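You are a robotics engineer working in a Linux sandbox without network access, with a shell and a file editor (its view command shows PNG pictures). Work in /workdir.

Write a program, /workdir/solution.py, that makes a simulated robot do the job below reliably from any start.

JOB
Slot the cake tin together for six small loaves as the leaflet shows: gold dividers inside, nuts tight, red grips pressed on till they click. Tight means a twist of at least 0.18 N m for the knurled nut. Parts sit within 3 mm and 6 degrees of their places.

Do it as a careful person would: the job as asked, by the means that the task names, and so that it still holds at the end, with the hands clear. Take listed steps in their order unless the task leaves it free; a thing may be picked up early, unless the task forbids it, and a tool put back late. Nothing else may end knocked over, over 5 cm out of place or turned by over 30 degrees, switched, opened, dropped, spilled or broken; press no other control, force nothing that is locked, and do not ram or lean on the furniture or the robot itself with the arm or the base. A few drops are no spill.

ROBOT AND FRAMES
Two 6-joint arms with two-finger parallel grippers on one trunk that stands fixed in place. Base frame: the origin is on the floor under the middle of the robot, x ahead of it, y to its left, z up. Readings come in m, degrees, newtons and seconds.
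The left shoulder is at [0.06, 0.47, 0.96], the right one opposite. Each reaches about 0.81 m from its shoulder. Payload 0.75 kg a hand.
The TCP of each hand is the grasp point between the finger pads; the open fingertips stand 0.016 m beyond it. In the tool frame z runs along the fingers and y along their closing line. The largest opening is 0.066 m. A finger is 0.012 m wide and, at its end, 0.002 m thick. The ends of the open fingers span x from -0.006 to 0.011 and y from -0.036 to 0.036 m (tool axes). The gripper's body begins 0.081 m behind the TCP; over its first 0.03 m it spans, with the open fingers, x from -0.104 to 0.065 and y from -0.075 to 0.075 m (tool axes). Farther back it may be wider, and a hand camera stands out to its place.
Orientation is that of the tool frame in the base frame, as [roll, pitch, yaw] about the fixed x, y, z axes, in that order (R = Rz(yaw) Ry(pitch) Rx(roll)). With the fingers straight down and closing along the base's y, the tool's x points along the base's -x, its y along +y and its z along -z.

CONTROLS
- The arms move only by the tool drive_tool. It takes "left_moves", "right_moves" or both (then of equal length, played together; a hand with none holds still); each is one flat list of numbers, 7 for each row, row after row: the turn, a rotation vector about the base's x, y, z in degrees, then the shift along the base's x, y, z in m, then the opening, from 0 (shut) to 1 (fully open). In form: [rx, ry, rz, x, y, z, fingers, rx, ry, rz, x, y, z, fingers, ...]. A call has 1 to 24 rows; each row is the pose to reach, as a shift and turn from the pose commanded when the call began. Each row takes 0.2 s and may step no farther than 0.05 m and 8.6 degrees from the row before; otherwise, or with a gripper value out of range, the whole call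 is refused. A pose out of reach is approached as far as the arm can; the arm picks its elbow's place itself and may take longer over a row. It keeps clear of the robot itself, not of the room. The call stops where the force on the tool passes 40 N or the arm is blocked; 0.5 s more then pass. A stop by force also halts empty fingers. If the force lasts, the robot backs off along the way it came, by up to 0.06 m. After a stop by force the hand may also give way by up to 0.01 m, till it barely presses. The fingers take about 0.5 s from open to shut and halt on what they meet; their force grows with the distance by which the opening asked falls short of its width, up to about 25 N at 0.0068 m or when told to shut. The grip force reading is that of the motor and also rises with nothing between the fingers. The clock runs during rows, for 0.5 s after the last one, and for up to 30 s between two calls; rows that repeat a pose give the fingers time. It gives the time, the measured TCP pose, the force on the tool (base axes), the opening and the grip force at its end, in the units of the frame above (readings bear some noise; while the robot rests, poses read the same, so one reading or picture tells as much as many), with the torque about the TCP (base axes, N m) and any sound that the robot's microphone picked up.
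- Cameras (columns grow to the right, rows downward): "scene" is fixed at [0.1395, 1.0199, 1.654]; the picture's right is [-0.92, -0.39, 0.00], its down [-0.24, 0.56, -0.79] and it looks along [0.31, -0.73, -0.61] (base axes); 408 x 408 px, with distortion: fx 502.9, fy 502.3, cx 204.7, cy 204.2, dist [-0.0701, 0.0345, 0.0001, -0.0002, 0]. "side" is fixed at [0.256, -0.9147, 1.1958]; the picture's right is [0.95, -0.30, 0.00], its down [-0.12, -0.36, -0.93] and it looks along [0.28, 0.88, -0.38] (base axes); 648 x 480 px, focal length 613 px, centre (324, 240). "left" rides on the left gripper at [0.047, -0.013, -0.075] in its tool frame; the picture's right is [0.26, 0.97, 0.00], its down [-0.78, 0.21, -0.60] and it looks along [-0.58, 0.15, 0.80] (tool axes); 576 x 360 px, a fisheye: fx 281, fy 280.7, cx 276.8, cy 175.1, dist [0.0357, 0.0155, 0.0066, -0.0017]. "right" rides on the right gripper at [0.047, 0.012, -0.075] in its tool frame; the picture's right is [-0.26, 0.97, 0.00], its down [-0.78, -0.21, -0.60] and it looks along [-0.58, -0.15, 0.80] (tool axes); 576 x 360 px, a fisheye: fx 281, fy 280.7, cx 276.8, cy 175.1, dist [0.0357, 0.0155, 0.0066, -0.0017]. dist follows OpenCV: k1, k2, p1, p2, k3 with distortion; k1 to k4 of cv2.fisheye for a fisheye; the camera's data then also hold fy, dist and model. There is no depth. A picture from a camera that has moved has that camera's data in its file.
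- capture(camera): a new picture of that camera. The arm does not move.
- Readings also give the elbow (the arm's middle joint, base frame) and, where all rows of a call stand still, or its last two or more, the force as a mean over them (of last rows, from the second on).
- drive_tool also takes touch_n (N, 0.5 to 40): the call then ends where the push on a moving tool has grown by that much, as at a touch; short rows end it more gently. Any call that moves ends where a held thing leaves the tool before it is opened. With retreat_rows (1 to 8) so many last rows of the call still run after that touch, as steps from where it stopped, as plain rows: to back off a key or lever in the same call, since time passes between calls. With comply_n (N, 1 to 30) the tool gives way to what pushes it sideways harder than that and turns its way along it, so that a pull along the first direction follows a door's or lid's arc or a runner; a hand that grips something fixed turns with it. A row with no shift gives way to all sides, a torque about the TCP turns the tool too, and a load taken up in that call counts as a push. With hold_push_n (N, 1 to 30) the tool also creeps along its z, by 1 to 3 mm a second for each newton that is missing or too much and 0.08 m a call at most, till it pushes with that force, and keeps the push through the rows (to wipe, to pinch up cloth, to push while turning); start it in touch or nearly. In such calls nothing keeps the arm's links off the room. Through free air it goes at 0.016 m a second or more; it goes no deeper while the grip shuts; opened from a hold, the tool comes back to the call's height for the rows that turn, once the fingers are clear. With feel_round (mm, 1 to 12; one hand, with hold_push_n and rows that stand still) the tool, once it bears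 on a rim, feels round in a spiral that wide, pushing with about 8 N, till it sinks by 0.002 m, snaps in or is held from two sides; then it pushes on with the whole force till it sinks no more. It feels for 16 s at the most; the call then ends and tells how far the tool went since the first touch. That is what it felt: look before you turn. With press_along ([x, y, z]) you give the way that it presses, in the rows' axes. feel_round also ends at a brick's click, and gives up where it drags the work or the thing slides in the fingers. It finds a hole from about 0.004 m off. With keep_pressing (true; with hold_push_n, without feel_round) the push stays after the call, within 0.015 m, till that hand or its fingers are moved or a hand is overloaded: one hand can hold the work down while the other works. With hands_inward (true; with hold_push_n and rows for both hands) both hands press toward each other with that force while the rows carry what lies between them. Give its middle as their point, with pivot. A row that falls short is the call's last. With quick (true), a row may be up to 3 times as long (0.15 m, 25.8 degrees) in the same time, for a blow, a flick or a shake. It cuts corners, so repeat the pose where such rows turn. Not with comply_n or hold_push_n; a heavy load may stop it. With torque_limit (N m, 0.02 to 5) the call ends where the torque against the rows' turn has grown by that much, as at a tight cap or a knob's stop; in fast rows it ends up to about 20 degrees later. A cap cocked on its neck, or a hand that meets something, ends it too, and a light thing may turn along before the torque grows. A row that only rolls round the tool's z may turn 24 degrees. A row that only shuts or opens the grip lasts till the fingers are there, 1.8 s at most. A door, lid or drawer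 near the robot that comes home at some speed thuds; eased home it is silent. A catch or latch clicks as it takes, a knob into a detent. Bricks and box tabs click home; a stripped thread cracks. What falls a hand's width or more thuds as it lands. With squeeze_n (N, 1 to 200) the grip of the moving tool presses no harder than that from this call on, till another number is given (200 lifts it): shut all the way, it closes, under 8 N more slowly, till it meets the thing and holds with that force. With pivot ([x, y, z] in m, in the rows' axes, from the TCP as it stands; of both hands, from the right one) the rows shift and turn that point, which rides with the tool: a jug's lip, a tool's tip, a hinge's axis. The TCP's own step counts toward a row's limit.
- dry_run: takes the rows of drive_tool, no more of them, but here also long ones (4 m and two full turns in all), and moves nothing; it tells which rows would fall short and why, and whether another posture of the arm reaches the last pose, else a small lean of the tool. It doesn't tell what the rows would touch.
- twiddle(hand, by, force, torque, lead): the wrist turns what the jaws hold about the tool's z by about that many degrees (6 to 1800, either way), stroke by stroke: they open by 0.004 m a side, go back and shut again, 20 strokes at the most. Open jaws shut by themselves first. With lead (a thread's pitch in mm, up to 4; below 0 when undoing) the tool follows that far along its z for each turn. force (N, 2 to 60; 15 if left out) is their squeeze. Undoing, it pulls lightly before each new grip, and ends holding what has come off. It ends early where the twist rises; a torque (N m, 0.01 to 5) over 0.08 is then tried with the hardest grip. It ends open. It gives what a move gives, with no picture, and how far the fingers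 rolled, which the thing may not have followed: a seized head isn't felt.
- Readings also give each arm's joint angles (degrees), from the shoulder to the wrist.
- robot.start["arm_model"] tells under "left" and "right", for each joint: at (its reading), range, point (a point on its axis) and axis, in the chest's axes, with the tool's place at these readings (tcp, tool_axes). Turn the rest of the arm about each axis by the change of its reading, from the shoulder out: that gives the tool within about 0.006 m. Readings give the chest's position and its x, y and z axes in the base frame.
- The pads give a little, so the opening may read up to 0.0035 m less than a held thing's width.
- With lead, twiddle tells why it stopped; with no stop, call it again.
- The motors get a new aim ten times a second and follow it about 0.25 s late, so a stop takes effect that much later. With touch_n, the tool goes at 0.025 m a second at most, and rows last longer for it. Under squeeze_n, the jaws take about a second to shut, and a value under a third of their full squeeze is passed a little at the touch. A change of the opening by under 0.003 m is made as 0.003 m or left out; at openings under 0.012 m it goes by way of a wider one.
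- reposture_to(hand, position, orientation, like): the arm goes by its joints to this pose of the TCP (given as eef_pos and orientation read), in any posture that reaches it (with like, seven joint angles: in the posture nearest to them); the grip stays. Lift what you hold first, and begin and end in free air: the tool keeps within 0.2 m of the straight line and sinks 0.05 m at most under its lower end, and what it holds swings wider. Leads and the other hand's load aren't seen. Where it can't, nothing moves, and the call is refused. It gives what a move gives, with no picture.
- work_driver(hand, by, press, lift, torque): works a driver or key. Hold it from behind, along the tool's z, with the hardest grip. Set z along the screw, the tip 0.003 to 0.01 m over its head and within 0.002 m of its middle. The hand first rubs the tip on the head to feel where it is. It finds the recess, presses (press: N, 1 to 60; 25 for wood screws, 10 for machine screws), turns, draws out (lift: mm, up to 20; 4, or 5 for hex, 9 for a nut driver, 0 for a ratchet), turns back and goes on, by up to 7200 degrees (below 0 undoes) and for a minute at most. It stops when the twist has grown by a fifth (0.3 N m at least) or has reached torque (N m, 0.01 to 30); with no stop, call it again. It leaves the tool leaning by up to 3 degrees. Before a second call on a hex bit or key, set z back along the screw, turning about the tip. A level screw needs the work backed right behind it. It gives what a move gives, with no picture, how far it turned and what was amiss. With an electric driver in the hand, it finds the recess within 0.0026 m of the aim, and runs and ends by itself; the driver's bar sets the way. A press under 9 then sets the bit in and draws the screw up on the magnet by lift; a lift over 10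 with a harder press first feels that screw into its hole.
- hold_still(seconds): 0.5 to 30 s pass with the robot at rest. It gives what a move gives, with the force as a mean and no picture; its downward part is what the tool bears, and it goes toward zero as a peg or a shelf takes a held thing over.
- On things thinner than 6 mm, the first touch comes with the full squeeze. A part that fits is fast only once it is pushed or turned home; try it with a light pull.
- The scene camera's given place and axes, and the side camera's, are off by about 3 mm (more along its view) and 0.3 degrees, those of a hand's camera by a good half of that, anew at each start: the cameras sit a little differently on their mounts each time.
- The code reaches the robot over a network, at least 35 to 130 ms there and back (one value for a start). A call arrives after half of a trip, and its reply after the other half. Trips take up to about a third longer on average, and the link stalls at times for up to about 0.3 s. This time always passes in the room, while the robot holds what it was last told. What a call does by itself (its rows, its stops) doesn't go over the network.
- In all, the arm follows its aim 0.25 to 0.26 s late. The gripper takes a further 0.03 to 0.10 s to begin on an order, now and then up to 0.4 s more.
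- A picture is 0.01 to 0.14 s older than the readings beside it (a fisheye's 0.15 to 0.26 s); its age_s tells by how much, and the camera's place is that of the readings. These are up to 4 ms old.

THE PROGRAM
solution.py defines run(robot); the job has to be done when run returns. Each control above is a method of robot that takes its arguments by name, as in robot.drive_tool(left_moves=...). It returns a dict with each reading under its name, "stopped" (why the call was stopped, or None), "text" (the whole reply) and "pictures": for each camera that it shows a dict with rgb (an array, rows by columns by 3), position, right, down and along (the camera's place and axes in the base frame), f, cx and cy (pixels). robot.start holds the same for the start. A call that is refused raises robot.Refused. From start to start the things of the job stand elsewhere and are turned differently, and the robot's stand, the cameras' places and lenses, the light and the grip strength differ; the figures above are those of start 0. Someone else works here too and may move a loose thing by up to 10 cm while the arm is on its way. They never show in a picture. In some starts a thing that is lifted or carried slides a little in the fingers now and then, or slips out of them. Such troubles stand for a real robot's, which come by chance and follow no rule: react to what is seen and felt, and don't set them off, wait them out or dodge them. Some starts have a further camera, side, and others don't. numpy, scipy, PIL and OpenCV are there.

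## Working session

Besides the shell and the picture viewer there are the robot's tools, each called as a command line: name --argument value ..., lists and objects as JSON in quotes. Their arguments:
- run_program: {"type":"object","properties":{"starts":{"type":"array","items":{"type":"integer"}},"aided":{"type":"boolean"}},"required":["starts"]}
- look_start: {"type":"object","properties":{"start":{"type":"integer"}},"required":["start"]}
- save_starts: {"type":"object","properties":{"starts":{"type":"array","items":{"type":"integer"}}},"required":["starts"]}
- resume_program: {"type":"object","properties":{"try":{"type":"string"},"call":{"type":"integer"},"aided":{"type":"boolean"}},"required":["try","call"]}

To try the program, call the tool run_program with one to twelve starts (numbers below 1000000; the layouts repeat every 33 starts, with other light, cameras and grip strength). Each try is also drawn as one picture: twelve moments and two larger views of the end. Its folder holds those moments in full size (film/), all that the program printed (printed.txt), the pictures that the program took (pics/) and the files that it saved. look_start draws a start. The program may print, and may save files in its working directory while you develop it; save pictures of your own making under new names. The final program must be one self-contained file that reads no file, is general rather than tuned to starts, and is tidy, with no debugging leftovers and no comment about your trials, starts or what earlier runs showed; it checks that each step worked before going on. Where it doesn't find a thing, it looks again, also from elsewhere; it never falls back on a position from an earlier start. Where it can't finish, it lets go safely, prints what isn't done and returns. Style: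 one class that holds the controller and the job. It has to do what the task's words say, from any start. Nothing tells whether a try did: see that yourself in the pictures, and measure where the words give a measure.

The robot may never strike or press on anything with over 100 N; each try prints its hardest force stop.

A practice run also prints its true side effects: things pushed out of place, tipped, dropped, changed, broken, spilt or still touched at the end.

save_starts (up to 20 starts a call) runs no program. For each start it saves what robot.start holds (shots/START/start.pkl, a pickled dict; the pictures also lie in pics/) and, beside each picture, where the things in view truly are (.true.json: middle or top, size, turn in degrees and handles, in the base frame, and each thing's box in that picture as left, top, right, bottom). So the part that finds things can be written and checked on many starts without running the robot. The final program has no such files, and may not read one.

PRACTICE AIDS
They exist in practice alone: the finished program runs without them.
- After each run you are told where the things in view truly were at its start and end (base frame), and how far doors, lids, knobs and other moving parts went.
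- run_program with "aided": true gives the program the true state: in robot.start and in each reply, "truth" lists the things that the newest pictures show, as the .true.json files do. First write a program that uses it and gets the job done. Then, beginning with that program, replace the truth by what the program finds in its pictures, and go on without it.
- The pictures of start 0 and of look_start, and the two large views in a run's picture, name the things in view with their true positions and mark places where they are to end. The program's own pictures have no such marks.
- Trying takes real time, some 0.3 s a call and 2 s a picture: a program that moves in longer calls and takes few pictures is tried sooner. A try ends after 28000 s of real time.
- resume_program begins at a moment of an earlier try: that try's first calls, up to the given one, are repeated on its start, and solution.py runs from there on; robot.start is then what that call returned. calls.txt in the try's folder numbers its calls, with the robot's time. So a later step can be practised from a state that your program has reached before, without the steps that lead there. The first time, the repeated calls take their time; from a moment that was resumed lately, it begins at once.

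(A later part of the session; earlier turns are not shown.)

```bash
cd /workdir && cat p3_q_loose.py p3_parts.py devwrap.py rv.py s6.py
```

```text
# ---------------------------------------------------------- nuts and grips

NUT_RADIUS, NUT_HALF = 13.4 * MM, 7.5 * MM
GRIP_HALF, GRIP_ROOT = MM * np.array([22, 8, 11.5]), 2.7 * MM
THREAD, NUT_HOLD, NUT_OPENING, PITCH = 6.2 * MM, 0.013, 0.043, 1 * MM
STROKE, FIRST_ROLL = 163 * DEG, -100 * DEG
SWING_HEIGHT = TABLE + WALL_HIGH + 0.031  # of the TCP, for the open fingers to pass over the walls
LIGHT_SQUEEZE, TIGHT_TWIST, WRIST_FRICTION = 10, 0.235, 0.03


def nut_shape(on_wood):
    """A nut around its middle, with the face that shows towards z: seen from afar on the wood, or from close by."""
    if on_wood:
        rim, hole = ring(NUT_HALF * Z, NUT_RADIUS, 0, 28), ring(NUT_HALF * Z, 2.9 * MM, 0, 10, trust=0.7)
        rim[:, 13] = 1
    else:
        face = (NUT_HALF - MM) * Z
        rim, hole = ring(face, 13.1 * MM, 0, 28, trust=0.6), ring(face, 3.25 * MM, 0, 16, trust=1.5)
    core = np.array([0.68 * NUT_RADIUS, 0.68 * NUT_RADIUS, rim[0, 2]])
    shape = make_shape([rim, hole], [(-core, core)])
    shape.points = np.vstack([rim[:, :3], rim[::2, :3] * (1, 1, -1)])
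    return shape


def grip_shape():
    """A grip around its middle, along x, with its slot open towards -z."""
    x, y, z = GRIP_HALF
    lines = box_edges(-GRIP_HALF + 0.2 * MM, GRIP_HALF - 0.2 * MM, spacing=2.5 * MM)
    boxes = [((-x, -y, GRIP_ROOT), (x, y, z))]
    for side in (-1, 1):
        lines.append(line((-x, side * y, GRIP_ROOT), (x, side * y, GRIP_ROOT), np.zeros(3), trust=1.5,
                          strip=0.6 * MM * Z, spacing=2.5 * MM))
        lines.append(line((-x, side * 2.7 * MM, -z), (x, side * 2.7 * MM, -z), np.zeros(3), spacing=2.5 * MM))
        boxes.append(np.sort([(-x, side * MM, -z), (x, side * y, GRIP_ROOT)], 0))
    return make_shape(lines, boxes)


NUT, TAKEN_NUT, GRIP = nut_shape(True), nut_shape(False), grip_shape()


def grip_seat(row):
    """The place of a grip on the plate."""
    return pose((0, row, WALL_FOOT + WALL_HIGH - GRIP_ROOT))


def spot_nuts(view, solids, low, high):
    """Places where a view shows a dark hole in a grey disc, the likeliest first."""
    grid = table_grid(low, high, TABLE + 0.019, MM)
    pixels, seen = grid_pixels(view, grid, solids)
    logs = np.log(pick_up(view.smooth, pixels, 255) + 10)
    light, cool = cv2.GaussianBlur(logs.mean(2), (0, 0), 0.8), logs[..., 2] - logs[..., 0]
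    around = np.zeros((17, 17), np.uint8)
    around[tuple(np.round(circle(7.5, 24) + 8).astype(int).T)] = 1
    hole = np.where(seen, cv2.erode(light, around) - light, 0)
    spots = np.argwhere((hole > 0.04) & (hole == cv2.dilate(hole, np.ones((11, 11), np.uint8))))
    if not len(spots):
        return []
    inner, outer = (pick_up(cool, spots[:, None, ::-1] + circle(radius)) for radius in (8, 20))
    merit = np.sqrt(hole[tuple(spots.T)]) * (np.percentile(inner, 20, 1) - np.percentile(outer, 60, 1))
    return [pose(grid[tuple(spots[i])]) for i in np.argsort(-merit)[:8] if merit[i] > 0.004]


def redness(view):
    """How surely each pixel shows red plastic, from 0 to 1."""
    if view.red is None:
        logs = np.log(view.smooth + 8)
        red = logs[..., 0] - 2 * logs[..., 1] + logs[..., 2]
        view.red = np.clip((red - np.median(red) - 0.17) / 0.16, 0, 1) * (logs[..., 0] - logs[..., 1] > 0.3)
    return view.red


def spot_grips(view, solids, low, high):
    """Level poses of the red patches in a view that are as large as a grip, along their length."""
    grid = table_grid(low, high, TABLE + 0.017, 2 * MM)
    pixels, seen = grid_pixels(view, grid, solids)
    count, labels = cv2.connectedComponents(((pick_up(redness(view), pixels) > 0.5) & seen).astype(np.uint8))
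    found = []
    for label in np.flatnonzero(np.bincount(labels.ravel())[1:] * 4 > 300) + 1:
        points = grid[labels == label].astype(np.float32)
        middle, size, angle = cv2.minAreaRect(points[:, :2] / MM)
        if max(size) < 110:
            found.append(flat(*np.multiply(middle, MM), points[0, 2], (angle + 90 * (size[1] > size[0])) * DEG))
    return found


def red_overlap(view, grip):
    """The pixels around a grip's outline that the picture's red agrees with, and those that it doesn't."""
    pixels = project(view.shot, apply(inverse(world(view.node)) @ grip, box_corners(-GRIP_HALF, GRIP_HALF)))
    if not in_picture(view.shot, pixels, -40).all():
        return 0.0, 0.0
    drawn = np.zeros(view.free.shape, np.uint8)
    cv2.fillConvexPoly(drawn, cv2.convexHull(np.round(pixels * 16).astype(np.int32)), 255, cv2.LINE_AA, 4)
    near = (cv2.dilate(drawn, np.ones((15, 15), np.uint8)) > 0) * view.free * (view.smooth[..., 0] > 0.4 * view.level)
    drawn, red = drawn / 255, redness(view)
    return np.sum(near * np.minimum(drawn, red)), np.sum(near * np.abs(drawn - red))


def dark_marks(view, grip):
    """How well the dark lines on a grip's faces agree with its groove and slot, from -1 to 1."""
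    to_camera = inverse(world(view.node)) @ grip

    def darkness(middle, across, width):
        offsets = np.add.outer(np.linspace(-1, 1, 5) * MM, np.array([-1, 0, 1]) * width).ravel()
        points = middle + offsets[:, None, None] * across + np.linspace(-16, 16, 9)[:, None] * MM * X
        pixels = project(view.shot, apply(to_camera, points))
        seen = (pick_up(view.free, pixels) > 0.99).all(0)
        if seen.sum() < 3:
            return 0.0
        light = np.log(pick_up(view.smooth, pixels).sum(2) + 20)[:, seen].mean(1).reshape(-1, 3)
        return np.clip(np.max(light[:, ::2].min(1) - light[:, 1]) / (25 * width), 0, 1)

    agreement = 0.0
    for normal in (Y, -Y, Z, -Z):
        face = normal * GRIP_HALF
        facing = np.clip(2 * unit(inverse(to_camera)[:3, 3] - face) @ normal - 0.6, 0, 1)
        if normal[1]:
            agreement += facing * (darkness(face + GRIP_ROOT * Z, Z, 2.5 * MM) - darkness(face - GRIP_ROOT * Z, Z, 2.5 * MM))
        else:
            agreement += facing * (0.5 - darkness(face, Y, 5 * MM)) * normal[2]
    return agreement


def slide_to(frame, eye, height):
    """The pose, slid along the line of sight to a height."""
    return pose(eye + (frame[:3, 3] - eye) * (height - eye[2]) / (frame[2, 3] - eye[2]), frame)


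def fit_nut(views, spot, floors, edge, others):
    """The pose of a nut whose hole shows at a spot: flat on one of the floors, or leaning on an edge."""
    eye, results = world(views[-1].node)[:3, 3], []
    rests = [(floor, 0) for floor in floors] + [(TABLE, lean * DEG) for lean in (22, 38) if edge is not None]
    for floor, lean in rests:
        face = pose(spot[:3, 3], turn((edge or 0) * Z) @ turn(lean * Y))
        face = slide_to(face, eye, floor + NUT_RADIUS * np.sin(lean) + 2 * NUT_HALF * np.cos(lean))
        node = make_node(face @ pose(-NUT_HALF * Z), None, NUT)
        doubt = spread((3, 3, 0.8), (2, 5, 0) if lean else (0.4, 0.4, 0))
        merit = fit(views, [node], [node], doubt, others, draws=400, rounds=3).total
        results.append(Record(frame=node.local, merit=merit, flat=not lean))
    return max(results, key=lambda result: result.merit + 0.05 * result.flat)


def fit_grip(views, spot, floors, edge, others):
    """The pose of a grip near a level spot, whichever way up it lies."""
    eye, results = world(views[-1].node)[:3, 3], []
    for along, yaw, quarter in product((0, 3 * MM, -3 * MM), (0, 90 * DEG), range(4)):
        if quarter == 0 and any(result.merit > 1.15 for result in results):
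            break
        node = make_node(spot @ flat(along, 0, -4 * MM, yaw))
        grip = make_node(pose(axes=turn(quarter * 90 * DEG * X)), node, GRIP)
        loose = fit(views, [grip], [node], spread((3, 3, 4), (10, 6, 6)), others, draws=1200, rounds=3)
        level, low = flat(*node.local[:3, 3], yaw_of(node.local)), apply(world(grip), GRIP.points)[:, 2].min()
        frame = slide_to(world(grip), eye, level[2, 3] + TABLE - low) if low < TABLE + 9 * MM else world(grip)
        result = Record(frame=frame, merit=loose.total - 0.01 * loose.strain ** 2, flat=False)
        for height in np.add(floors, GRIP_HALF[2 - quarter % 2]):
            if abs(height - level[2, 3]) < 9 * MM and not result.flat:
                node.local = slide_to(level, eye, height)
                lying = fit(views, [grip], [node], spread((2, 2, 0.6), (0.4, 0.4, 3)), others, draws=300)
                if lying.total > (0.6 if edge is None else 0.85) * loose.total:
                    result = Record(frame=world(grip), merit=lying.total, flat=True)
        agree, differ = np.sum([red_overlap(view, result.frame) for view in views], 0)
        result.merit += 2 * (agree / (agree + differ + 1) - 0.8)
        result.merit += 0.3 * np.mean([dark_marks(view, result.frame) for view in views])
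        results.append(result)
    return max(results, key=lambda result: result.merit)


def roll_cost(arm, part, frame):
    """How badly it serves to let go of a nut or grip in this pose: nuts are wanted flat, grips on their slots.

    A grip that stays on its side should at least be turned, best with its slot to the arm's right.
    """
    tilt = angle_between(frame[:3, 2], Z) / DEG
    if part.name == "nut":
        return np.interp(tilt, (0, 42, 50), (0, 2, 20))
    slot = np.arctan2(-frame[1, 2], -frame[0, 2]) - bearing(arm, frame[:3, 3])
    awkward = 1 + np.sin(slot) + 3 * (apart(frame, world(part))[1] < 30 * DEG)
    return np.interp(tilt, (0, 18, 30, 45, 90, 125, 145), (0, 1.5, 12, 12, 8, 10, 22)) + awkward * (tilt > 30)

# --------------------------------------------------------------- the parts

TABLE = 0.74
PLATE_HALF, PLATE_THICK, WALL_FOOT = 0.12, 2.5 * MM, 3.8 * MM
STUD_AT, STUD_TOP, STUD_RADIUS = (0.099, 0.099), 0.084, 3 * MM
PEG_AT, PEG_HIGH = 0.108, 18 * MM
WALL_HALF, WALL_HIGH = 0.114, 0.07
LONG_ROWS, CROSS_ROWS = (-0.09, 0.0, 0.09), (-0.09, -0.03, 0.03, 0.09)
SLOT_HALF, SLOT_DEEP, SLOT_MOUTH = 1.5 * MM, 0.035, 3 * MM
BOARD_THICK, CLIP_LONG = 8 * MM, 16 * MM
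NUT_SEAT = 0.0813
SWEEP = 0.177  # room that the plate needs to turn


def wall_shape(slots, upward):
    """A wall along x, standing on its origin."""
    half, gap = MM * Y, SLOT_HALF + SLOT_MOUTH
    cut, whole, out = (WALL_HIGH, 0, Z) if upward else (0, WALL_HIGH, -Z)
    root = cut - out[2] * SLOT_DEEP
    lines = [line((-WALL_HALF + MM, 0, whole), (WALL_HALF - MM, 0, whole), half, -out, 0.5 if upward else 1)]
    lines += [line((end * WALL_HALF, 0, MM), (end * WALL_HALF, 0, WALL_HIGH - MM), half, end * X) for end in (-1, 1)]
    for slot in slots:
        lines.append(line((slot, 0, root + out[2] * MM), (slot, 0, cut - out[2] * 4 * MM), half, strip=SLOT_HALF * X))
    boxes = [((-WALL_HALF, -MM, min(root, whole)), (WALL_HALF, MM, max(root, whole)))]
    ends = [-WALL_HALF - SLOT_HALF, *slots, WALL_HALF + SLOT_HALF]
    for a, b in zip(ends, ends[1:]):
        lines.append(line((a + gap, 0, cut), (b - gap, 0, cut), half, out, 1 if upward else 0.5))
        boxes.append(((a + SLOT_HALF, -MM, min(root, cut)), (b - SLOT_HALF, MM, max(root, cut))))
    return make_shape(lines, boxes)


def wall_seat(row, crossing):
    """The place of a wall on the plate."""
    return flat(row, 0, WALL_FOOT, 90 * DEG) if crossing else flat(0, row, WALL_FOOT)


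def plate_shape():
    """The floor plate, on the table under its origin; the side walls run along x."""
    slab = (-PLATE_HALF, -PLATE_HALF, 0), (PLATE_HALF, PLATE_HALF, PLATE_THICK)
    lines, boxes = sheet_rim(*slab, 2, warmth=1), [slab]
    for x in (-PEG_AT, PEG_AT):
        for y in LONG_ROWS:
            for side in (-3.5 * MM, 3.5 * MM):
                peg = (x - 4 * MM, y + side - 2 * MM, PLATE_THICK), (x + 4 * MM, y + side + 2 * MM, PEG_HIGH)
                boxes.append(peg)
    rods = [(i * STUD_AT[0], j * STUD_AT[1], 4 * MM, STUD_TOP - MM, STUD_RADIUS, 1.0) for i in (-1, 1) for j in (-1, 1)]
    return make_shape(lines, boxes, rods)


def stand_shape(half, rows, clip_at):
    """A stand, on the table under its origin, with clips for walls that run along x."""
    board = (-half[0], -half[1], 0), (half[0], half[1], BOARD_THICK)
    lines, boxes = sheet_rim(*board, 2, trust=0.7), [board]
    for y in rows:
        for x in (-clip_at, clip_at):
            boxes.append(((x - CLIP_LONG / 2, y - 5 * MM, BOARD_THICK), (x + CLIP_LONG / 2, y + 5 * MM, 0.028)))
    return make_shape(lines, boxes)


LONG_WALL, CROSS_WALL = wall_shape(CROSS_ROWS, True), wall_shape(LONG_ROWS, False)
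PLATE = plate_shape()
SMALL_ROWS, LARGE_ROWS = (0.02, 0.075, 0.13), (-0.09, -0.03, 0.03, 0.09)
SMALL_STAND, LARGE_STAND = stand_shape((0.135, 0.16), SMALL_ROWS, 0.06), stand_shape((0.16, 0.135), LARGE_ROWS, 0.05)


def off_board(frame, shape, place):
    """How far a place lies outside the outline of a stand's board or the plate, and the way out in its axes."""
    local = apply(inverse(frame), place)[:2]
    beyond = np.abs(local) - shape.boxes[0, 1, :2]
    return length(beyond) if beyond.min() > 0 else beyond.max(), np.sign(local) * (beyond == beyond.max())


def seen_colours(views, points, solids):
    """The logarithms of the colours that each view shows at some points; not a number where it can't see them."""
    colours = []
    for view in views:
        camera = world(view.node)
        pixels = project(view.shot, apply(inverse(camera), points))
        seen = (in_picture(view.shot, pixels) & (pick_up(view.free, pixels[None])[0] > 0.99)
                & ~hidden(camera[:3, 3], points, solids + view.solids))
        colours.append(np.where(seen[:, None], np.log(pick_up(view.smooth, pixels[None])[0] + 10), np.nan))
    return np.array(colours)


def peg_darkness(views, frame, solids):
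    """How much darker than the plate beside them the two middle pairs of pegs look, if the plate lies so."""
    found = []
    for x in (-PEG_AT, PEG_AT):
        pegs = [(x, y * MM, z * MM) for y in (-3.5, 3.5) for z in (4, 8, 12)]
        beside = [(x - np.sign(x) * 4 * MM, y * MM, PLATE_THICK) for y in (-45, -35, -25, 25, 35, 45)]
        for light in seen_colours(views, apply(frame, pegs + beside), solids).mean(2):
            if not np.isnan(light).any():
                found.append(np.median(light[6:]) - np.sort(light[:6])[:2].mean())
    return found


def goldness(views, walls, solids):
    """For each wall, how much yellower than the others it looks."""
    face = np.array([(x * MM, 0, z * MM) for x in (-102, -75, -45, -15, 15, 45, 75, 102) for z in (45, 53, 61)])
    total = np.zeros(len(walls))
    for view in views:
        sights = np.array([unit(apply(inverse(world(wall)), world(view.node)[:3, 3]))[1] for wall in walls])
        points = np.vstack([apply(world(wall), face + np.sign(side) * MM * Y) for wall, side in zip(walls, sights)])
        colours = seen_colours([view], points, solids)[0]
        yellow = np.ma.masked_invalid(colours[:, 0] - colours[:, 2]).reshape(len(walls), -1)
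        plain = (yellow.count(1) > 5) & (np.abs(sights) > 0.15)
        if plain.sum() > 1:
            yellow = np.ma.median(yellow[plain], 1)
            total[plain] += yellow - yellow.mean()
    return total
< truncated lines 291-306 >
...           if name!='capture': self.reply=r
            if r.get('stopped') and 'torque grew' not in r['stopped']: print('   [stop] %.0fs'%self.clock, r['stopped'][11:75])
            if r.get('heard'): print('   [sound] %.0fs #%d'%(self.clock,self.n),r['heard'])
            return r
        return call
TRUE={'floor plate':('tin floor plate',),'small stand':('small wall stand',),'large stand':('large wall stand',),'wall':('side wall','end wall','middle divider','cross divider'),'nut':('knurled nut',),'grip':('tin grip',)}
class Dev(TinFitter):
    def err(self,node):
        F=world(node); c=apply(F,(0,0,{'wall':0.035,'floor plate':0.042,'small stand':0.014,'large stand':0.014}.get(node.name,0)))
        T=[t for t in self.robot.truth if t['name'] in TRUE[node.name]]
        if not T: return '?'
        t=min(T,key=lambda t:length(t['centre']-c)); per=np.pi/2 if node.name=='floor plate' else np.pi
        return '%s y%.1f t%d'%((c-t['centre'])/MM,wrap(yaw_of(F)-t['yaw']*DEG,per)/DEG,t['tilt'])
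    def look(self,*arms):
        r=TinFitter.look(self,*arms)
        self.bad=(getattr(self,'bad',0)+1)*(r.total<0.5)
        if VERBOSE>1 or 0<self.bad<3: print('   look %d %s %.2f n%d strain %.1f'%(self.robot.n,''.join(a.side[0] for a in arms),r.total,r.count.sum(),r.strain),' '.join('%d'%(100*s) if c>8 else '-' for s,c in zip(r.share,r.count)))
        if KEEP: self.robot.log.append(dict(n=self.robot.n,views=[(v.shot,world(v.node),v.free>0.5,v.solids) for v in r.views],bodies=[(world(b),b.name,b.shape) for b in self.bodies],truth=self.robot.truth))
        return r
    def calibrate(self,arm,view):
        b=arm.errors[:6]/DEG; TinFitter.calibrate(self,arm,view); self.say('calibrate',arm.side,b,arm.errors[:6]/DEG)
    def note(self,reply):
        r=TinFitter.note(self,reply)
        for k,v in reply.items():
            if 'out of reach' in k and k!='text': self.say('SHORT',k[0],str(v)[-90:],self.where(),self.left.hand.local[:3,3]/MM,self.right.hand.local[:3,3]/MM)
        for a in self.arms:
            q=np.array(reply[a.side+'_joint angles'])[[0,1,3,4,5,6]]*(np.array([-1,1,1,-1,1,-1]) if a.side=='left' else 1)
            bad=np.abs(q-a.joints/DEG).max()>5; far=np.abs(a.aim-a.joints).max()>12*DEG and not reply['stopped']
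            if (bad or far) and getattr(self,'told',0)<25: self.told=getattr(self,'told',0)+1; self.say('POSTURE',a.side,'read',q,'model',a.joints/DEG,'aim',a.aim/DEG,reply['stopped'])
        return r
    def learn_lag(self,a):
        m=(self.aim_for(a,a.joints,a.slack)-a.aim)/DEG; b=a.bias/DEG; TinFitter.learn_lag(self,a)
        if not a.bias.any() and getattr(self,'told',0)<12: self.told=getattr(self,'told',0)+1; self.say('  lag',a.side,m,'bias',b,self.where())
    def where(self):
        import traceback; return '/'.join(f.name for f in traceback.extract_stack()[-9:-2] if f.name not in('send','drive','call','note','learn_lag'))
    def say(self,*a): print('%4.0fs #%d'%(self.robot.clock,self.robot.n),*a)
    def press(self,arm,clicks):
        z=arm.hand.local[2,3]; n=self.robot.n; ok=TinFitter.press(self,arm,clicks); self.say(' press',ok,'steps',self.robot.n-n-1,'sank %.1f'%((z-arm.hand.local[2,3])/MM),'lean %.0f'%(angle_between(arm.hand.local[:3,2],-Z)/DEG)); return ok
    def lower(self,arm,goal,stage=12*MM,way=Z):
        left=TinFitter.lower(self,arm,goal,stage,way)
        if VERBOSE and arm.held is not None and arm.held.name!='wall': self.say('  lower left %.1f'%(left/MM),(arm.hand.local-goal)[:2,3]/MM,'Fz',self.robot.reply[arm.side+'_ft_force'][2])
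        return left
    def roll(self,joints,fast,**k):
        r=TinFitter.roll(self,joints,fast,**k); A=self.left
        if A.opening>0: self.tw=getattr(self,'tw',[])+['(%+.0f)'%((A.hand.local-true_pose(A,joints,A.errors))[2,3]/MM)]
        return r
    def screw(self,nut,angle,fast=False,**k):
        z=nut.local[2,3]; r=TinFitter.screw(self,nut,angle,fast,**k); A=self.left
        self.tw=getattr(self,'tw',[])+['%.1f'%((z-NUT_SEAT)/MM) if fast else '%d:%d/%d%s'%(A.joints[5]/DEG,15.5/DEG*(A.aim-A.bias-A.joints)[5],100*r['left_wrist_torque'][2],'S'*bool(r['stopped']))]; return r
    def gap_to_stud(self,c):
        g=TinFitter.gap_to_stud(self,c); N=min((t for t in self.robot.truth if "nut" in t["name"]),key=lambda t:length(t["centre"]-self.left.hand.local[:3,3]),default=None); self.gp="gap %.1f up %.1f n%s"%(g[0]/MM,g[1]/MM,N and round(N["centre"][2]*1000)); return g
    def start_nut(self,c):
        A=self.left; zs=[]; drive=self.drive; self.drive=lambda *a,**k:(zs.append(A.hand.local[2,3]),drive(*a,**k))[1]
        try: ok=TinFitter.start_nut(self,c)
        finally: del self.drive
        self.say('  started',ok,(np.array(zs+[A.hand.local[2,3]])-zs[0])[1:]/MM,self.gp); return ok
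    def search_loose(self,near=None):
        n=self.robot.n; TinFitter.search_loose(self,near)
        if self.robot.n>n: self.say('  search',(self.robot.n-n)//2,'views','MISSING'*self.missing(),[p.name[0]+self.err(p).split('y')[0] for p in self.loose])
    def tighten(self,nut):
        t=TinFitter.tighten(self,nut); A=self.left
        if VERBOSE: self.say('  ',*self.tw,'| z %.1f twist %.2f'%((nut.local[2,3]-NUT_SEAT)/MM,t),'walk',(apply(A.hand.local,A.ahead*X)-A.axis)/MM,'gap %.1f'%(A.gap/MM))
        self.tw=[]; return t
    def see_held(self,arm,*w):
        TinFitter.see_held(self,arm,*w)
        if VERBOSE>1 or VERBOSE and arm.held.name=='grip': self.say(' held',self.err(arm.held),'| plate',self.err(self.plate),'| pad',(step_of(arm.pad.local)-np.r_[PAD,0,0,0])/spread(1,1))
    def lower_wall(self,arm,wall):
        n=self.robot.n; left=TinFitter.lower_wall(self,arm,wall); self.low='lowered left %.1f in %d calls'%(left/MM,self.robot.n-n); return left
    def seat_error(self,wall):
        e=TinFitter.seat_error(self,wall); self.say(getattr(self,'low',''),'seat err %.1f'%(e/MM),step_of(inverse(wall.seat)@wall.local)/spread(1,1),'t'+self.err(wall).split('t')[-1],np.array([lean_of(w) for w in self.loose_walls()])/DEG); return e
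    def walls_offset(self):
        o=TinFitter.walls_offset(self); self.say(' offset %.1f'%(o/MM),self.grid()); return o
    def persist(self,step):
        def logged():
            try: step()
            except Exception as e: self.tb(e); raise
        return TinFitter.persist(self,logged)
    def tb(self,e):
        import traceback; self.mishaps=getattr(self,'mishaps',[])+['%d:%s'%(self.robot.clock,str(e)[:34])]
        self.say('!!',type(e).__name__,'/'.join('%s:%d'%(f.name,f.lineno) for f in traceback.extract_tb(e.__traceback__)[1:]))
        if len(self.mishaps)>MOST: raise KeyboardInterrupt
    def recover(self):
        try: TinFitter.recover(self)
        except Exception as e: self.tb(e); raise
        self.say('recovered',self.err(self.plate)); self.checkpoint(self.index)
    def shows(self,part):
        ok=TinFitter.shows(self,part); self.say(' shows',part.name,ok,self.err(part)); return ok
    def carry(self,arm,goal):
        self.carried=1; TinFitter.carry(self,arm,goal)
    def fly(self,goals,height=CLEAR_HEIGHT):
        if getattr(self,'carried',0) and VERBOSE>1: self.say(' carry at %.3f'%height)
        self.carried=0; TinFitter.fly(self,goals,height)
    def fit_grip_on(self,c):
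        TinFitter.fit_grip_on(self,c); self.say('grip',self.grid()); self.checkpoint(self.index)
    def verdict(self):
        T={}
        for cam in ['scene','left','right']: self.robot.capture(camera=cam); T.update({(t['name'],*np.round(t['centre'],3)):t for t in self.robot.truth})
        T=list(T.values()); P=[t for t in T if 'plate' in t['name']][0]; out=[]
        W=[(0,r,-0.0032) for r in LONG_ROWS]+[(r,0,-0.0032) for r in CROSS_ROWS]
        for name,seats in (('wall',W),('nut',[c.seat[:3,3]-0.042*Z for c in self.corners]),('grip',[c.seat[:3,3]-0.042*Z for c in self.sides])):
            L=(np.array([t['centre'] for t in T if t['name'] in TRUE[name]]+[[9,9,9]])-P['centre'])@self.plate.local[:3,:3]
            out.append(name+' '+' '.join('%.1f'%min(99,length(L-s).min()/MM) for s in np.array(seats)))
        out.append('tilt %d'%max(t['tilt'] for t in T if t['name'] in TRUE['wall']+TRUE['grip']))
        out+=['%s %.0f'%(s.name[0],apart(s.local,s.home)[0]/MM) for s in (self.small,self.large)]
        return ' | '.join(out)
    def close_on(self,goals,width,squeeze=200):
        ok=TinFitter.close_on(self,goals,width,squeeze)
        if VERBOSE>1 or not ok: self.say(' close',ok,[(a.side[0],'%.1f'%(a.gap/MM),(a.hand.local-g)[:3,3]/MM) for a,g in goals])
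        return ok
    def drag(self,arm,stand,shift,o):
        b=stand.local; g=arm.gap; TinFitter.drag(self,arm,stand,shift,o); self.say('slid',stand.name,shift/MM,'got',(stand.local-b)[:2,3]/MM,'%.1f'%(wrap(yaw_of(stand.local)-yaw_of(b))/DEG),self.err(stand),'gap %.1f'%(g/MM))
    def return_stand(self,arm,stand):
        TinFitter.return_stand(self,arm,stand); self.say('stand',(stand.local-stand.home)[:2,3]/MM,self.err(stand))
    def look_again(self,part,tool):
        n=self.robot.n; p=TinFitter.look_again(self,part,tool)
        if p is None or self.robot.n-n>3: self.say('  look_again',part.name,world(part)[:3,3]/MM,'lean %.0f'%(np.arcsin(-tool[2,0])/DEG),'calls',self.robot.n-n,p and self.err(p),'| old',self.err(part))
        return p
    def turn_tin(self,goal,*a):
        TinFitter.turn_tin(self,goal,*a); self.say('turned',goal[:2,3]/MM,'%.0f'%(yaw_of(goal)/DEG),'off',(self.plate.local-goal)[:2,3]/MM,'%.1f'%(wrap(yaw_of(self.plate.local)-yaw_of(goal))/DEG),self.err(self.plate),self.nut_angles())
    def move_part(self,part):
        self.say('move',part.name,world(part)[:3,3]/MM,self.err(part)); ok=TinFitter.move_part(self,part); self.say(' moved',ok,[(world(p)[:3,3]/MM,self.err(p)) for p in self.loose[-1:]]); return ok
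    def nut_angles(self):
        T=self.robot.truth; P=[t for t in T if 'plate' in t['name']]; out=[]
        for c in self.corners:
            N=[t for t in T if 'nut' in t['name'] and c.part and length(t['centre']-world(c.part)[:3,3])<0.015]
            out.append('%d@%d'%((N[0]['yaw']-P[0]['yaw'])%360,1000*N[0]['centre'][2]) if N and P else '-')
        return out
    def fit_nut_on(self,c):
        TinFitter.fit_nut_on(self,c); self.say('nut',c.done,self.nut_angles(),self.err(self.plate),self.grid()); self.checkpoint(self.index)
    def grid(self):
        T=self.robot.truth; P=[t for t in T if 'plate' in t['name']]; W=[t for t in T if t['name'] in TRUE['wall'] and length(t['centre']-self.plate.local[:3,3])<0.13]
        if not P or not W: return '?'
        L=(np.array([t['centre'] for t in W])-P[0]['centre'])@self.plate.local[:3,:3]; seats=np.array([(0,r,-0.0032) for r in LONG_ROWS]+[(r,0,-0.0032) for r in CROSS_ROWS])
        D=np.array([l-seats[length(seats-l).argmin()] for l in L])/MM
        return 'grid %s max %.1f'%(D.mean(0),length(D).max())
    def checkpoint(self,index):
        if self.robot.last!='drive_tool': self.send({'left':[self.left.aim]},True)
        state={k:v for k,v in self.__dict__.items() if k!='robot'}
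        pickle.dump((index,state,self.robot.n),open('ck_%.2f.pkl'%self.robot.clock,'wb'))
        print('== checkpoint %d call %d t=%.0f'%(index,self.robot.n,self.robot.clock))
def run(robot):
    proxy=Proxy(robot); index=0
    if robot.start.get('clock',0)<1: job=Dev(proxy)
    else:
        f=max(glob.glob('/workdir/runs/*/ck_%.2f.pkl'%robot.start['clock']),key=os.path.getmtime)
        index,state,proxy.n=pickle.load(open(f,'rb')); job=Dev.__new__(Dev); job.__dict__.update(state); job.robot=proxy; job.readings=robot.start; job.mishaps=[]
        job.leeway=getattr(job,"leeway",1.9*MM)
        for a in job.arms: a.unreached=getattr(a,"unreached",[])
        for n in job.bodies+job.loose: n.shape=next(k for k in (PLATE,LONG_WALL,CROSS_WALL,SMALL_STAND,LARGE_STAND,NUT,TAKEN_NUT,GRIP) if k.lines.shape==n.shape.lines.shape and k.boxes.shape==n.shape.boxes.shape)
    try: script(job,index)
    except BaseException as e:
        pickle.dump((index,{k:v for k,v in job.__dict__.items() if k!='robot'},proxy.n),open('ck_9999.pkl','wb'))
        import traceback; shout('CRASH %.0fs'%proxy.clock,repr(e)[:150],'/'.join('%s:%d'%(f.name,f.lineno) for f in traceback.extract_tb(e.__traceback__)[1:]))
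    finally:
        if KEEP: pickle.dump(proxy.log,open('log.pkl','wb'))
        print('end calls',proxy.n,'t',proxy.clock)
import pickle,sys,glob,json,os
exec(''.join(open(f).read() for f in sorted(glob.glob('/workdir/p[1-4]_*.py'))))
from mont import mont
from truthutil import truth
_d=open('/workdir/dev.py').read(); exec(_d[_d.index('def draw'):])
np.set_printoptions(precision=4,suppress=True,linewidth=200)
def job_of(run,k=-1):
    fs=sorted(glob.glob(f'/workdir/runs/{run}/ck_*.pkl'),key=lambda f:float(f.split('ck_')[1][:-4]))
    index,state,n=pickle.load(open(fs[k],'rb')); j=TinFitter.__new__(TinFitter); j.__dict__.update(state); return j
def shot_of(run,name):
    s=json.load(open(f'/workdir/runs/{run}/pics/{name}.json')); s['rgb']=cv2.imread(f'/workdir/runs/{run}/pics/{name}.png')[...,::-1].copy(); return s
def view_of(j,run,name):
    s=shot_of(run,name); j.robot=Record(capture=lambda camera:dict(pictures={camera:s})); return j.hand_view(j.left if 'left' in name else j.right)
def last_pics(run,n=2): return sorted((os.path.basename(f)[:-4] for f in glob.glob(f'/workdir/runs/{run}/pics/*.png')),key=lambda s:int(s.split('_')[0]))[-n:]
def pic_of_call(run,n):
    "name of the picture taken by call n (captures are matched in order)"
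    caps=[int(l.split()[0]) for l in open(f'/workdir/runs/{run}/calls.txt') if 'capture' in l]
    names=[p for p in last_pics(run,100000) if not p.startswith('000')]
    return names[len(names)-len(caps)+max(i for i,c in enumerate(caps) if c<=n)]
def job_at(run,clock):
    fs=sorted(glob.glob(f'/workdir/runs/{run}/ck_*.pkl'),key=lambda f:float(f.split('ck_')[1][:-4]))
    return job_of(run,max(i for i,f in enumerate(fs) if float(f.split('ck_')[1][:-4])<=clock+1))
def relink(j):
    for a in j.arms: a.unreached=getattr(a,"unreached",[])
    for n in j.bodies+j.loose: n.shape=next(k for k in (PLATE,LONG_WALL,CROSS_WALL,SMALL_STAND,LARGE_STAND,NUT,TAKEN_NUT,GRIP) if k.lines.shape==n.shape.lines.shape and k.boxes.shape==n.shape.boxes.shape)
    return j
def ck_of(run,index,k=0):
    L=[l.split() for l in open(f'/workdir/runs/{run}/log.txt') if l.startswith('== checkpoint %d '%index)]
    if not L: return None,None
    return relink(job_at(run,float(L[k][-1][2:]))),int(L[k][4])
def pics_before(run,call,n=2):
    caps=[int(l.split()[0]) for l in open(f'/workdir/runs/{run}/calls.txt') if 'capture' in l]
    return [pic_of_call(run,c) for c in caps if c<call][-n:]
VERBOSE=True; KEEP=False; MOST=5
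def script(j,index):
    j.take_weight(j.arms)
    for j.index,step in enumerate(j.steps()):
        if j.index>=index:
            if not j.persist(step): shout('NOT DONE',step.__name__); break
            j.checkpoint(j.index+1)
    j.persist(j.withdraw); shout('END',j.verdict(),getattr(j,'mishaps',''))
```

```bash
cd /workdir && grep -n "checkpoint 6" runs/065_start57/log.txt | tail -2; awk '/== checkpoint 7/{f=1} f' runs/065_start57/log.txt | cut -c1-230 | uniq | head -50; ls runs/065_start57 | head -40
```

```text
51:== checkpoint 6 call 774 t=1210
60:== checkpoint 6 call 898 t=1413
== checkpoint 7 call 898 t=1413
1413s #898 move grip [483.  372.8 755.9] [ -19.  -161.2   -0.1] y20.5 t90
1413s #898  moved False [(array([506.2, 541.4, 747.9]), '[ 4.2  7.4 -8.1] y0.0 t90')]
1413s #898 move grip [483.  372.8 755.9] [ -19.  -161.2   -0.1] y20.5 t90
1413s #898  moved False [(array([506.2, 541.4, 747.9]), '[ 4.2  7.4 -8.1] y0.0 t90')]
1413s #898 move grip [483.  372.8 755.9] [ -19.  -161.2   -0.1] y20.5 t90
1413s #898  moved False [(array([506.2, 541.4, 747.9]), '[ 4.2  7.4 -8.1] y0.0 t90')]
1413s #898 move grip [479.6 328.8 756.3] [ -22.4 -205.2    0.3] y23.2 t90
1413s #898  moved False [(array([506.2, 541.4, 747.9]), '[ 4.2  7.4 -8.1] y0.0 t90')]
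1413s #898 move grip [479.6 328.8 756.3] [ -22.4 -205.2    0.3] y23.2 t90
1413s #898  moved False [(array([506.2, 541.4, 747.9]), '[ 4.2  7.4 -8.1] y0.0 t90')]
1413s #898 move grip [479.6 328.8 756.3] [ -22.4 -205.2    0.3] y23.2 t90
1413s #898  moved False [(array([506.2, 541.4, 747.9]), '[ 4.2  7.4 -8.1] y0.0 t90')]
1413s #898 move grip [488.9 496.4 756. ] [-13.1 -37.6  -0. ] y3.2 t90
   look 901 l 0.18 n54 strain 2.1 17 - - - - - - - - - - - - -
1421s #901   look_again grip [488.9 496.4 756. ] lean -36 calls 3 None | old [-13.1 -37.6  -0. ] y3.2 t90
1421s #901  moved False [(array([499. , 539.9, 751.3]), '[-3.   5.9 -4.7] y-1.4 t90')]
1421s #901 move grip [499.  539.9 751.3] [-3.   5.9 -4.7] y-1.4 t90
   look 903 l 0.13 n65 strain 1.5 12 - - - - - - - - - - - - -
1448s #915   lower left -2.6 [-0.9  0.4] Fz 2.3
1454s #920  moved True [(array([411. , 290.2, 759.5]), '[-6.  19.2 11.5] y-1.6 t90')]
1454s #920 move grip [411.  290.2 759.5] [-6.  19.2 11.5] y-1.6 t90
1521s #943   lower left 5.1 [-0.4 -2.1] Fz 19.7
   look 948 l 0.36 n111 strain 1.4 29 - 80 - - - - - - - - - - -
1526s #948  moved True [(array([416.6, 404.9, 759.7]), '[-2.4  3.9  0.7] y0.5 t180')]
1526s #948 move grip [483.2 372.7 755.9] [-0.8  3.7 -0.1] y0.5 t90
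1526s #948  moved False [(array([416.6, 404.9, 759.7]), '[-2.4  3.9  0.7] y0.5 t180')]
1526s #948 move grip [483.2 372.7 755.9] [-0.8  3.7 -0.1] y0.5 t90
1526s #948  moved False [(array([416.6, 404.9, 759.7]), '[-2.4  3.9  0.7] y0.5 t180')]
1526s #948 move grip [483.2 372.7 755.9] [-0.8  3.7 -0.1] y0.5 t90
1526s #948  moved False [(array([416.6, 404.9, 759.7]), '[-2.4  3.9  0.7] y0.5 t180')]
1526s #948 !! RuntimeError grips:2743/fit_grip_on:2878/fit_grip_on:2595/fetch:1856
Trouble: can't get hold of a grip
1538s #955 recovered [-0.5  3.5 -0. ] y0.6 t0
== checkpoint 7 call 956 t=1541
1541s #956 move grip [483.  371.5 755.9] [-1.   2.5 -0.1] y-2.0 t90
1541s #956  moved False [(array([417.9, 406.5, 759.7]), '[-1.1  5.5  0.7] y-1.9 t180')]
1541s #956 move grip [483.  371.5 755.9] [-1.   2.5 -0.1] y-2.0 t90
1541s #956  moved False [(array([417.9, 406.5, 759.7]), '[-1.1  5.5  0.7] y-1.9 t180')]
1541s #956 move grip [483.  371.5 755.9] [-1.   2.5 -0.1] y-2.0 t90
1541s #956  moved False [(array([417.9, 406.5, 759.7]), '[-1.1  5.5  0.7] y-1.9 t180')]
1541s #956 move grip [477.7 327.8 756.3] [ -6.3 -41.2   0.3] y0.7 t90
1541s #956  moved False [(array([417.9, 406.5, 759.7]), '[-1.1  5.5  0.7] y-1.9 t180')]
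1541s #956 move grip [477.7 327.8 756.3] [ -6.3 -41.2   0.3] y0.7 t90
1541s #956  moved False [(array([417.9, 406.5, 759.7]), '[-1.1  5.5  0.7] y-1.9 t180')]
1541s #956 move grip [477.7 327.8 756.3] [ -6.3 -41.2   0.3] y0.7 t90
1541s #956  moved False [(array([417.9, 406.5, 759.7]), '[-1.1  5.5  0.7] y-1.9 t180')]
1541s #956 move grip [417.9 406.5 759.7] [-1.1  5.5  0.7] y-1.9 t180
1584s #971  close False [('l', '0.0', array([ 0.1,  0. , -0. ]))]
1588s #975   look_again grip [417.4 404.7 759.3] lean -36 calls 2 None | old [ 7.4 61.7  0.3] y9.3 t180
calls.txt
ck_1210.30.pkl
ck_1412.60.pkl
ck_1540.80.pkl
ck_1600.30.pkl
ck_1608.40.pkl
ck_1616.50.pkl
ck_1624.30.pkl
ck_229.70.pkl
ck_33.20.pkl
ck_342.10.pkl
ck_390.00.pkl
ck_491.00.pkl
ck_586.30.pkl
ck_744.60.pkl
ck_982.50.pkl
ck_9999.pkl
film
film.png
log.txt
pics
printed.txt
solution.py
```

```bash
cd /workdir && cut -c1-200 runs/065_start57/log.txt | uniq | sed -n 1,110p | grep -v "^ *[0-9]*s #[0-9]*    " 
```

```text
== checkpoint 1 call 13 t=33
 142s #47   search 17 views  ['n[-1.9  3.5  0.7] ', 'g[-0.9  3.4  0.3] ', 'n[-1.8  4.1  0.4] ', 'n[-1.2  3.7  0.2] ', 'n[-3.3  3.1 -4.6] ', 'g[-1.9  4.2 -0. ] ']
 142s #47 move nut [371.7 281.1 747.4] [-3.3  3.1 -4.6] y-51.6 t22
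 172s #63   lower left 0.1 [ 0.3 -0.9] Fz 5.2
 177s #68  moved True [(array([437.7, 456.7, 754.9]), '[-2.3  3.7 -0.1] y-46.0 t0')]
 198s #87 slid large stand [  1.4 -11.8  -0. ] got [  1.8 -14. ] 1.1 [0.6 3.4 0. ] y89.7 t0 gap 1.5
 225s #109 turned [394.4  70.1] 140 off [ 7.3 -3.3] -3.5 [-0.3  3.8 -0. ] y0.5 t0 ['-', '-', '-', '-']
== checkpoint 2 call 110 t=230
 247s #124 slid small stand [-30.  -0.  -0.] got [-30.5   0.2] -0.3 [-1.8  5.   0. ] y-0.0 t0 gap 1.5
 294s #164 lowered left -0.3 in 22 calls seat err 0.9 [-0.7  0.6 -0.6  5.8  0.   0.1] t6 [5.8]
 340s #200 lowered left 0.2 in 21 calls seat err 0.8 [-0.1 -1.3  0.2 -5.5  0.2 -0.1] t6 [-5.5  5.4]
== checkpoint 3 call 201 t=342
 385s #235 lowered left 0.2 in 19 calls seat err 0.9 [-0.3  0.4  0.   6.  -0.2 -0.1] t6 [-5.9  6.   3.9]
== checkpoint 4 call 236 t=390
 439s #281 lowered left -0.8 in 29 calls seat err 0.0 [ 0.2 -0.1 -2.1  1.6  0.1 -0.2] t0 []
 489s #327 lowered left -0.8 in 28 calls seat err 0.0 [ 0.2  0.9 -0.5  0.  -0.1  0. ] t0 []
== checkpoint 5 call 328 t=491
 532s #365 lowered left -0.6 in 22 calls seat err 0.0 [ 0.6  1.2 -0.7  0.2  0.  -0.2] t0 []
 580s #407 lowered left -0.5 in 28 calls seat err 0.0 [-0.1  0.4 -0.1 -0.2 -0.1 -0.1] t0 []
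 584s #411  offset 0.7 grid [ 0.9 -0.5  0.2] max 1.8
== checkpoint 6 call 412 t=586
 629s #451   lower left 2.9 [ 0.4 -0.4] Fz 11.7
 636s #456   started True [0.4 0.4] gap 0.5 up 0.1 n827
 742s #516 nut True ['-', '-', '-', '150@821'] [-0.1  3.6 -0. ] y0.3 t0 grid [ 0.3 -0.1  0.2] max 1.0
== checkpoint 6 call 517 t=745
 745s #519  offset 0.6 grid [ 0.3 -0.1  0.2] max 1.0
   [stop] 780s row 23 (left hand): the held thing left the tool; the commanded 
   look 541 lr 0.17 n841 strain 3.3 28 10 12 24 - 13 7 24 20 9 28
 785s #545 turned [444.4 107.9] -4 off [-17.1  54. ] 81.9 [-0.7  3.9  0. ] y0.3 t0 ['-', '-', '-', '149@821']
   look 547 l 0.31 n73 strain 1.3 27 - - - - - - - - - -
 809s #547   look_again nut [478.4 429.1 755.4] lean -0 calls 2 None | old [ -9.6 -32.9   0.4] y-65.5 t0
 813s #549   look_again nut [398.1 355.8 755.2] lean -0 calls 2 None | old [ -5.9 -36.2   0.2] y-87.5 t0
   look 551 l 0.33 n71 strain 2.1 28 - - - - - - - - - -
 854s #581   lower left 2.8 [ 0.7 -0.9] Fz 16.1
 861s #586   started True [1.  0.7] gap 0.5 up -0.5 n827
 980s #647 nut True ['70@821', '-', '-', '149@821'] [-0.5  3.2  0. ] y0.3 t0 grid [-0.3 -0.1  0.2] max 1.2
== checkpoint 6 call 648 t=982
1025s #670 turned [444.4 108.9] -92 off [15.  -6.7] 25.0 [-0.6  4.2 -0. ] y0.2 t0 ['70@821', '-', '-', '149@821']
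   look 672 l 0.31 n108 strain 2.0 29 - - - - - - - - - - -
   look 674 l 0.45 n135 strain 1.8 28 - 86 - - - - - - 51 - -
1034s #674   search 1 views  ['g[ -5.2 -40.3   0.3] ', 'g[-13.7 -37.8  -0. ] ', 'n[-3.1 -0.7 -0.3] ', 'n[-2.9  3.3  0.3] ', 'g[-1.8  3.7 -0.1] ', 'g[ 4.2  7.4 -8.1] ']
1034s #674   look_again nut [367.4 422.5 755.7] lean -0 calls 4 None | old [-10.6 -43.5   0.7] y62.2 t0
1081s #709   lower left 6.4 [ 1.5 -1. ] Fz 9.4
1088s #714   started True [3.2 3. ] gap 0.9 up 1.6 n828
1206s #773 nut True ['70@821', '66@821', '-', '148@821'] [-0.3  4.1 -0. ] y0.2 t0 grid [ 0.1 -0.2  0.2] max 0.9
== checkpoint 6 call 774 t=1210
   look 777 l 0.46 n178 strain 1.5 21 - 79 - - - 58 - 46 69 - - 48
1266s #813   lower left 7.1 [-0.2  0.4] Fz 12.4
1276s #823   lower left 2.9 [ 1.  -1.1] Fz 16.6
1283s #828   started True [1.3 1.1] gap 0.6 up -0.4 n827
1409s #897 nut True ['71@821', '66@821', '49@821', '146@821'] [-0.6  3.7 -0. ] y0.6 t0 grid [ 0.4 -0.5  0.2] max 1.1
== checkpoint 6 call 898 t=1413
== checkpoint 7 call 898 t=1413
1413s #898 move grip [483.  372.8 755.9] [ -19.  -161.2   -0.1] y20.5 t90
1413s #898  moved False [(array([506.2, 541.4, 747.9]), '[ 4.2  7.4 -8.1] y0.0 t90')]
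1413s #898 move grip [483.  372.8 755.9] [ -19.  -161.2   -0.1] y20.5 t90
1413s #898  moved False [(array([506.2, 541.4, 747.9]), '[ 4.2  7.4 -8.1] y0.0 t90')]
1413s #898 move grip [483.  372.8 755.9] [ -19.  -161.2   -0.1] y20.5 t90
1413s #898  moved False [(array([506.2, 541.4, 747.9]), '[ 4.2  7.4 -8.1] y0.0 t90')]
1413s #898 move grip [479.6 328.8 756.3] [ -22.4 -205.2    0.3] y23.2 t90
1413s #898  moved False [(array([506.2, 541.4, 747.9]), '[ 4.2  7.4 -8.1] y0.0 t90')]
1413s #898 move grip [479.6 328.8 756.3] [ -22.4 -205.2    0.3] y23.2 t90
1413s #898  moved False [(array([506.2, 541.4, 747.9]), '[ 4.2  7.4 -8.1] y0.0 t90')]
1413s #898 move grip [479.6 328.8 756.3] [ -22.4 -205.2    0.3] y23.2 t90
1413s #898  moved False [(array([506.2, 541.4, 747.9]), '[ 4.2  7.4 -8.1] y0.0 t90')]
1413s #898 move grip [488.9 496.4 756. ] [-13.1 -37.6  -0. ] y3.2 t90
   look 901 l 0.18 n54 strain 2.1 17 - - - - - - - - - - - - -
1421s #901   look_again grip [488.9 496.4 756. ] lean -36 calls 3 None | old [-13.1 -37.6  -0. ] y3.2 t90
1421s #901  moved False [(array([499. , 539.9, 751.3]), '[-3.   5.9 -4.7] y-1.4 t90')]
1421s #901 move grip [499.  539.9 751.3] [-3.   5.9 -4.7] y-1.4 t90
   look 903 l 0.13 n65 strain 1.5 12 - - - - - - - - - - - - -
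1448s #915   lower left -2.6 [-0.9  0.4] Fz 2.3
1454s #920  moved True [(array([411. , 290.2, 759.5]), '[-6.  19.2 11.5] y-1.6 t90')]
1454s #920 move grip [411.  290.2 759.5] [-6.  19.2 11.5] y-1.6 t90
1521s #943   lower left 5.1 [-0.4 -2.1] Fz 19.7
   look 948 l 0.36 n111 strain 1.4 29 - 80 - - - - - - - - - - -
1526s #948  moved True [(array([416.6, 404.9, 759.7]), '[-2.4  3.9  0.7] y0.5 t180')]
1526s #948 move grip [483.2 372.7 755.9] [-0.8  3.7 -0.1] y0.5 t90
1526s #948  moved False [(array([416.6, 404.9, 759.7]), '[-2.4  3.9  0.7] y0.5 t180')]
1526s #948 move grip [483.2 372.7 755.9] [-0.8  3.7 -0.1] y0.5 t90
1526s #948  moved False [(array([416.6, 404.9, 759.7]), '[-2.4  3.9  0.7] y0.5 t180')]
1526s #948 move grip [483.2 372.7 755.9] [-0.8  3.7 -0.1] y0.5 t90
1526s #948  moved False [(array([416.6, 404.9, 759.7]), '[-2.4  3.9  0.7] y0.5 t180')]
1526s #948 !! RuntimeError grips:2743/fit_grip_on:2878/fit_grip_on:2595/fetch:1856
Trouble: can't get hold of a grip
1538s #955 recovered [-0.5  3.5 -0. ] y0.6 t0
== checkpoint 7 call 956 t=1541
1541s #956 move grip [483.  371.5 755.9] [-1.   2.5 -0.1] y-2.0 t90
1541s #956  moved False [(array([417.9, 406.5, 759.7]), '[-1.1  5.5  0.7] y-1.9 t180')]
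1541s #956 move grip [483.  371.5 755.9] [-1.   2.5 -0.1] y-2.0 t90
1541s #956  moved False [(array([417.9, 406.5, 759.7]), '[-1.1  5.5  0.7] y-1.9 t180')]
1541s #956 move grip [483.  371.5 755.9] [-1.   2.5 -0.1] y-2.0 t90
1541s #956  moved False [(array([417.9, 406.5, 759.7]), '[-1.1  5.5  0.7] y-1.9 t180')]
1541s #956 move grip [477.7 327.8 756.3] [ -6.3 -41.2   0.3] y0.7 t90
1541s #956  moved False [(array([417.9, 406.5, 759.7]), '[-1.1  5.5  0.7] y-1.9 t180')]
1541s #956 move grip [477.7 327.8 756.3] [ -6.3 -41.2   0.3] y0.7 t90
1541s #956  moved False [(array([417.9, 406.5, 759.7]), '[-1.1  5.5  0.7] y-1.9 t180')]
1541s #956 move grip [477.7 327.8 756.3] [ -6.3 -41.2   0.3] y0.7 t90
1541s #956  moved False [(array([417.9, 406.5, 759.7]), '[-1.1  5.5  0.7] y-1.9 t180')]
1541s #956 move grip [417.9 406.5 759.7] [-1.1  5.5  0.7] y-1.9 t180
1584s #971  close False [('l', '0.0', array([ 0.1,  0. , -0. ]))]
1588s #975   look_again grip [417.4 404.7 759.3] lean -36 calls 2 None | old [ 7.4 61.7  0.3] y9.3 t180
```

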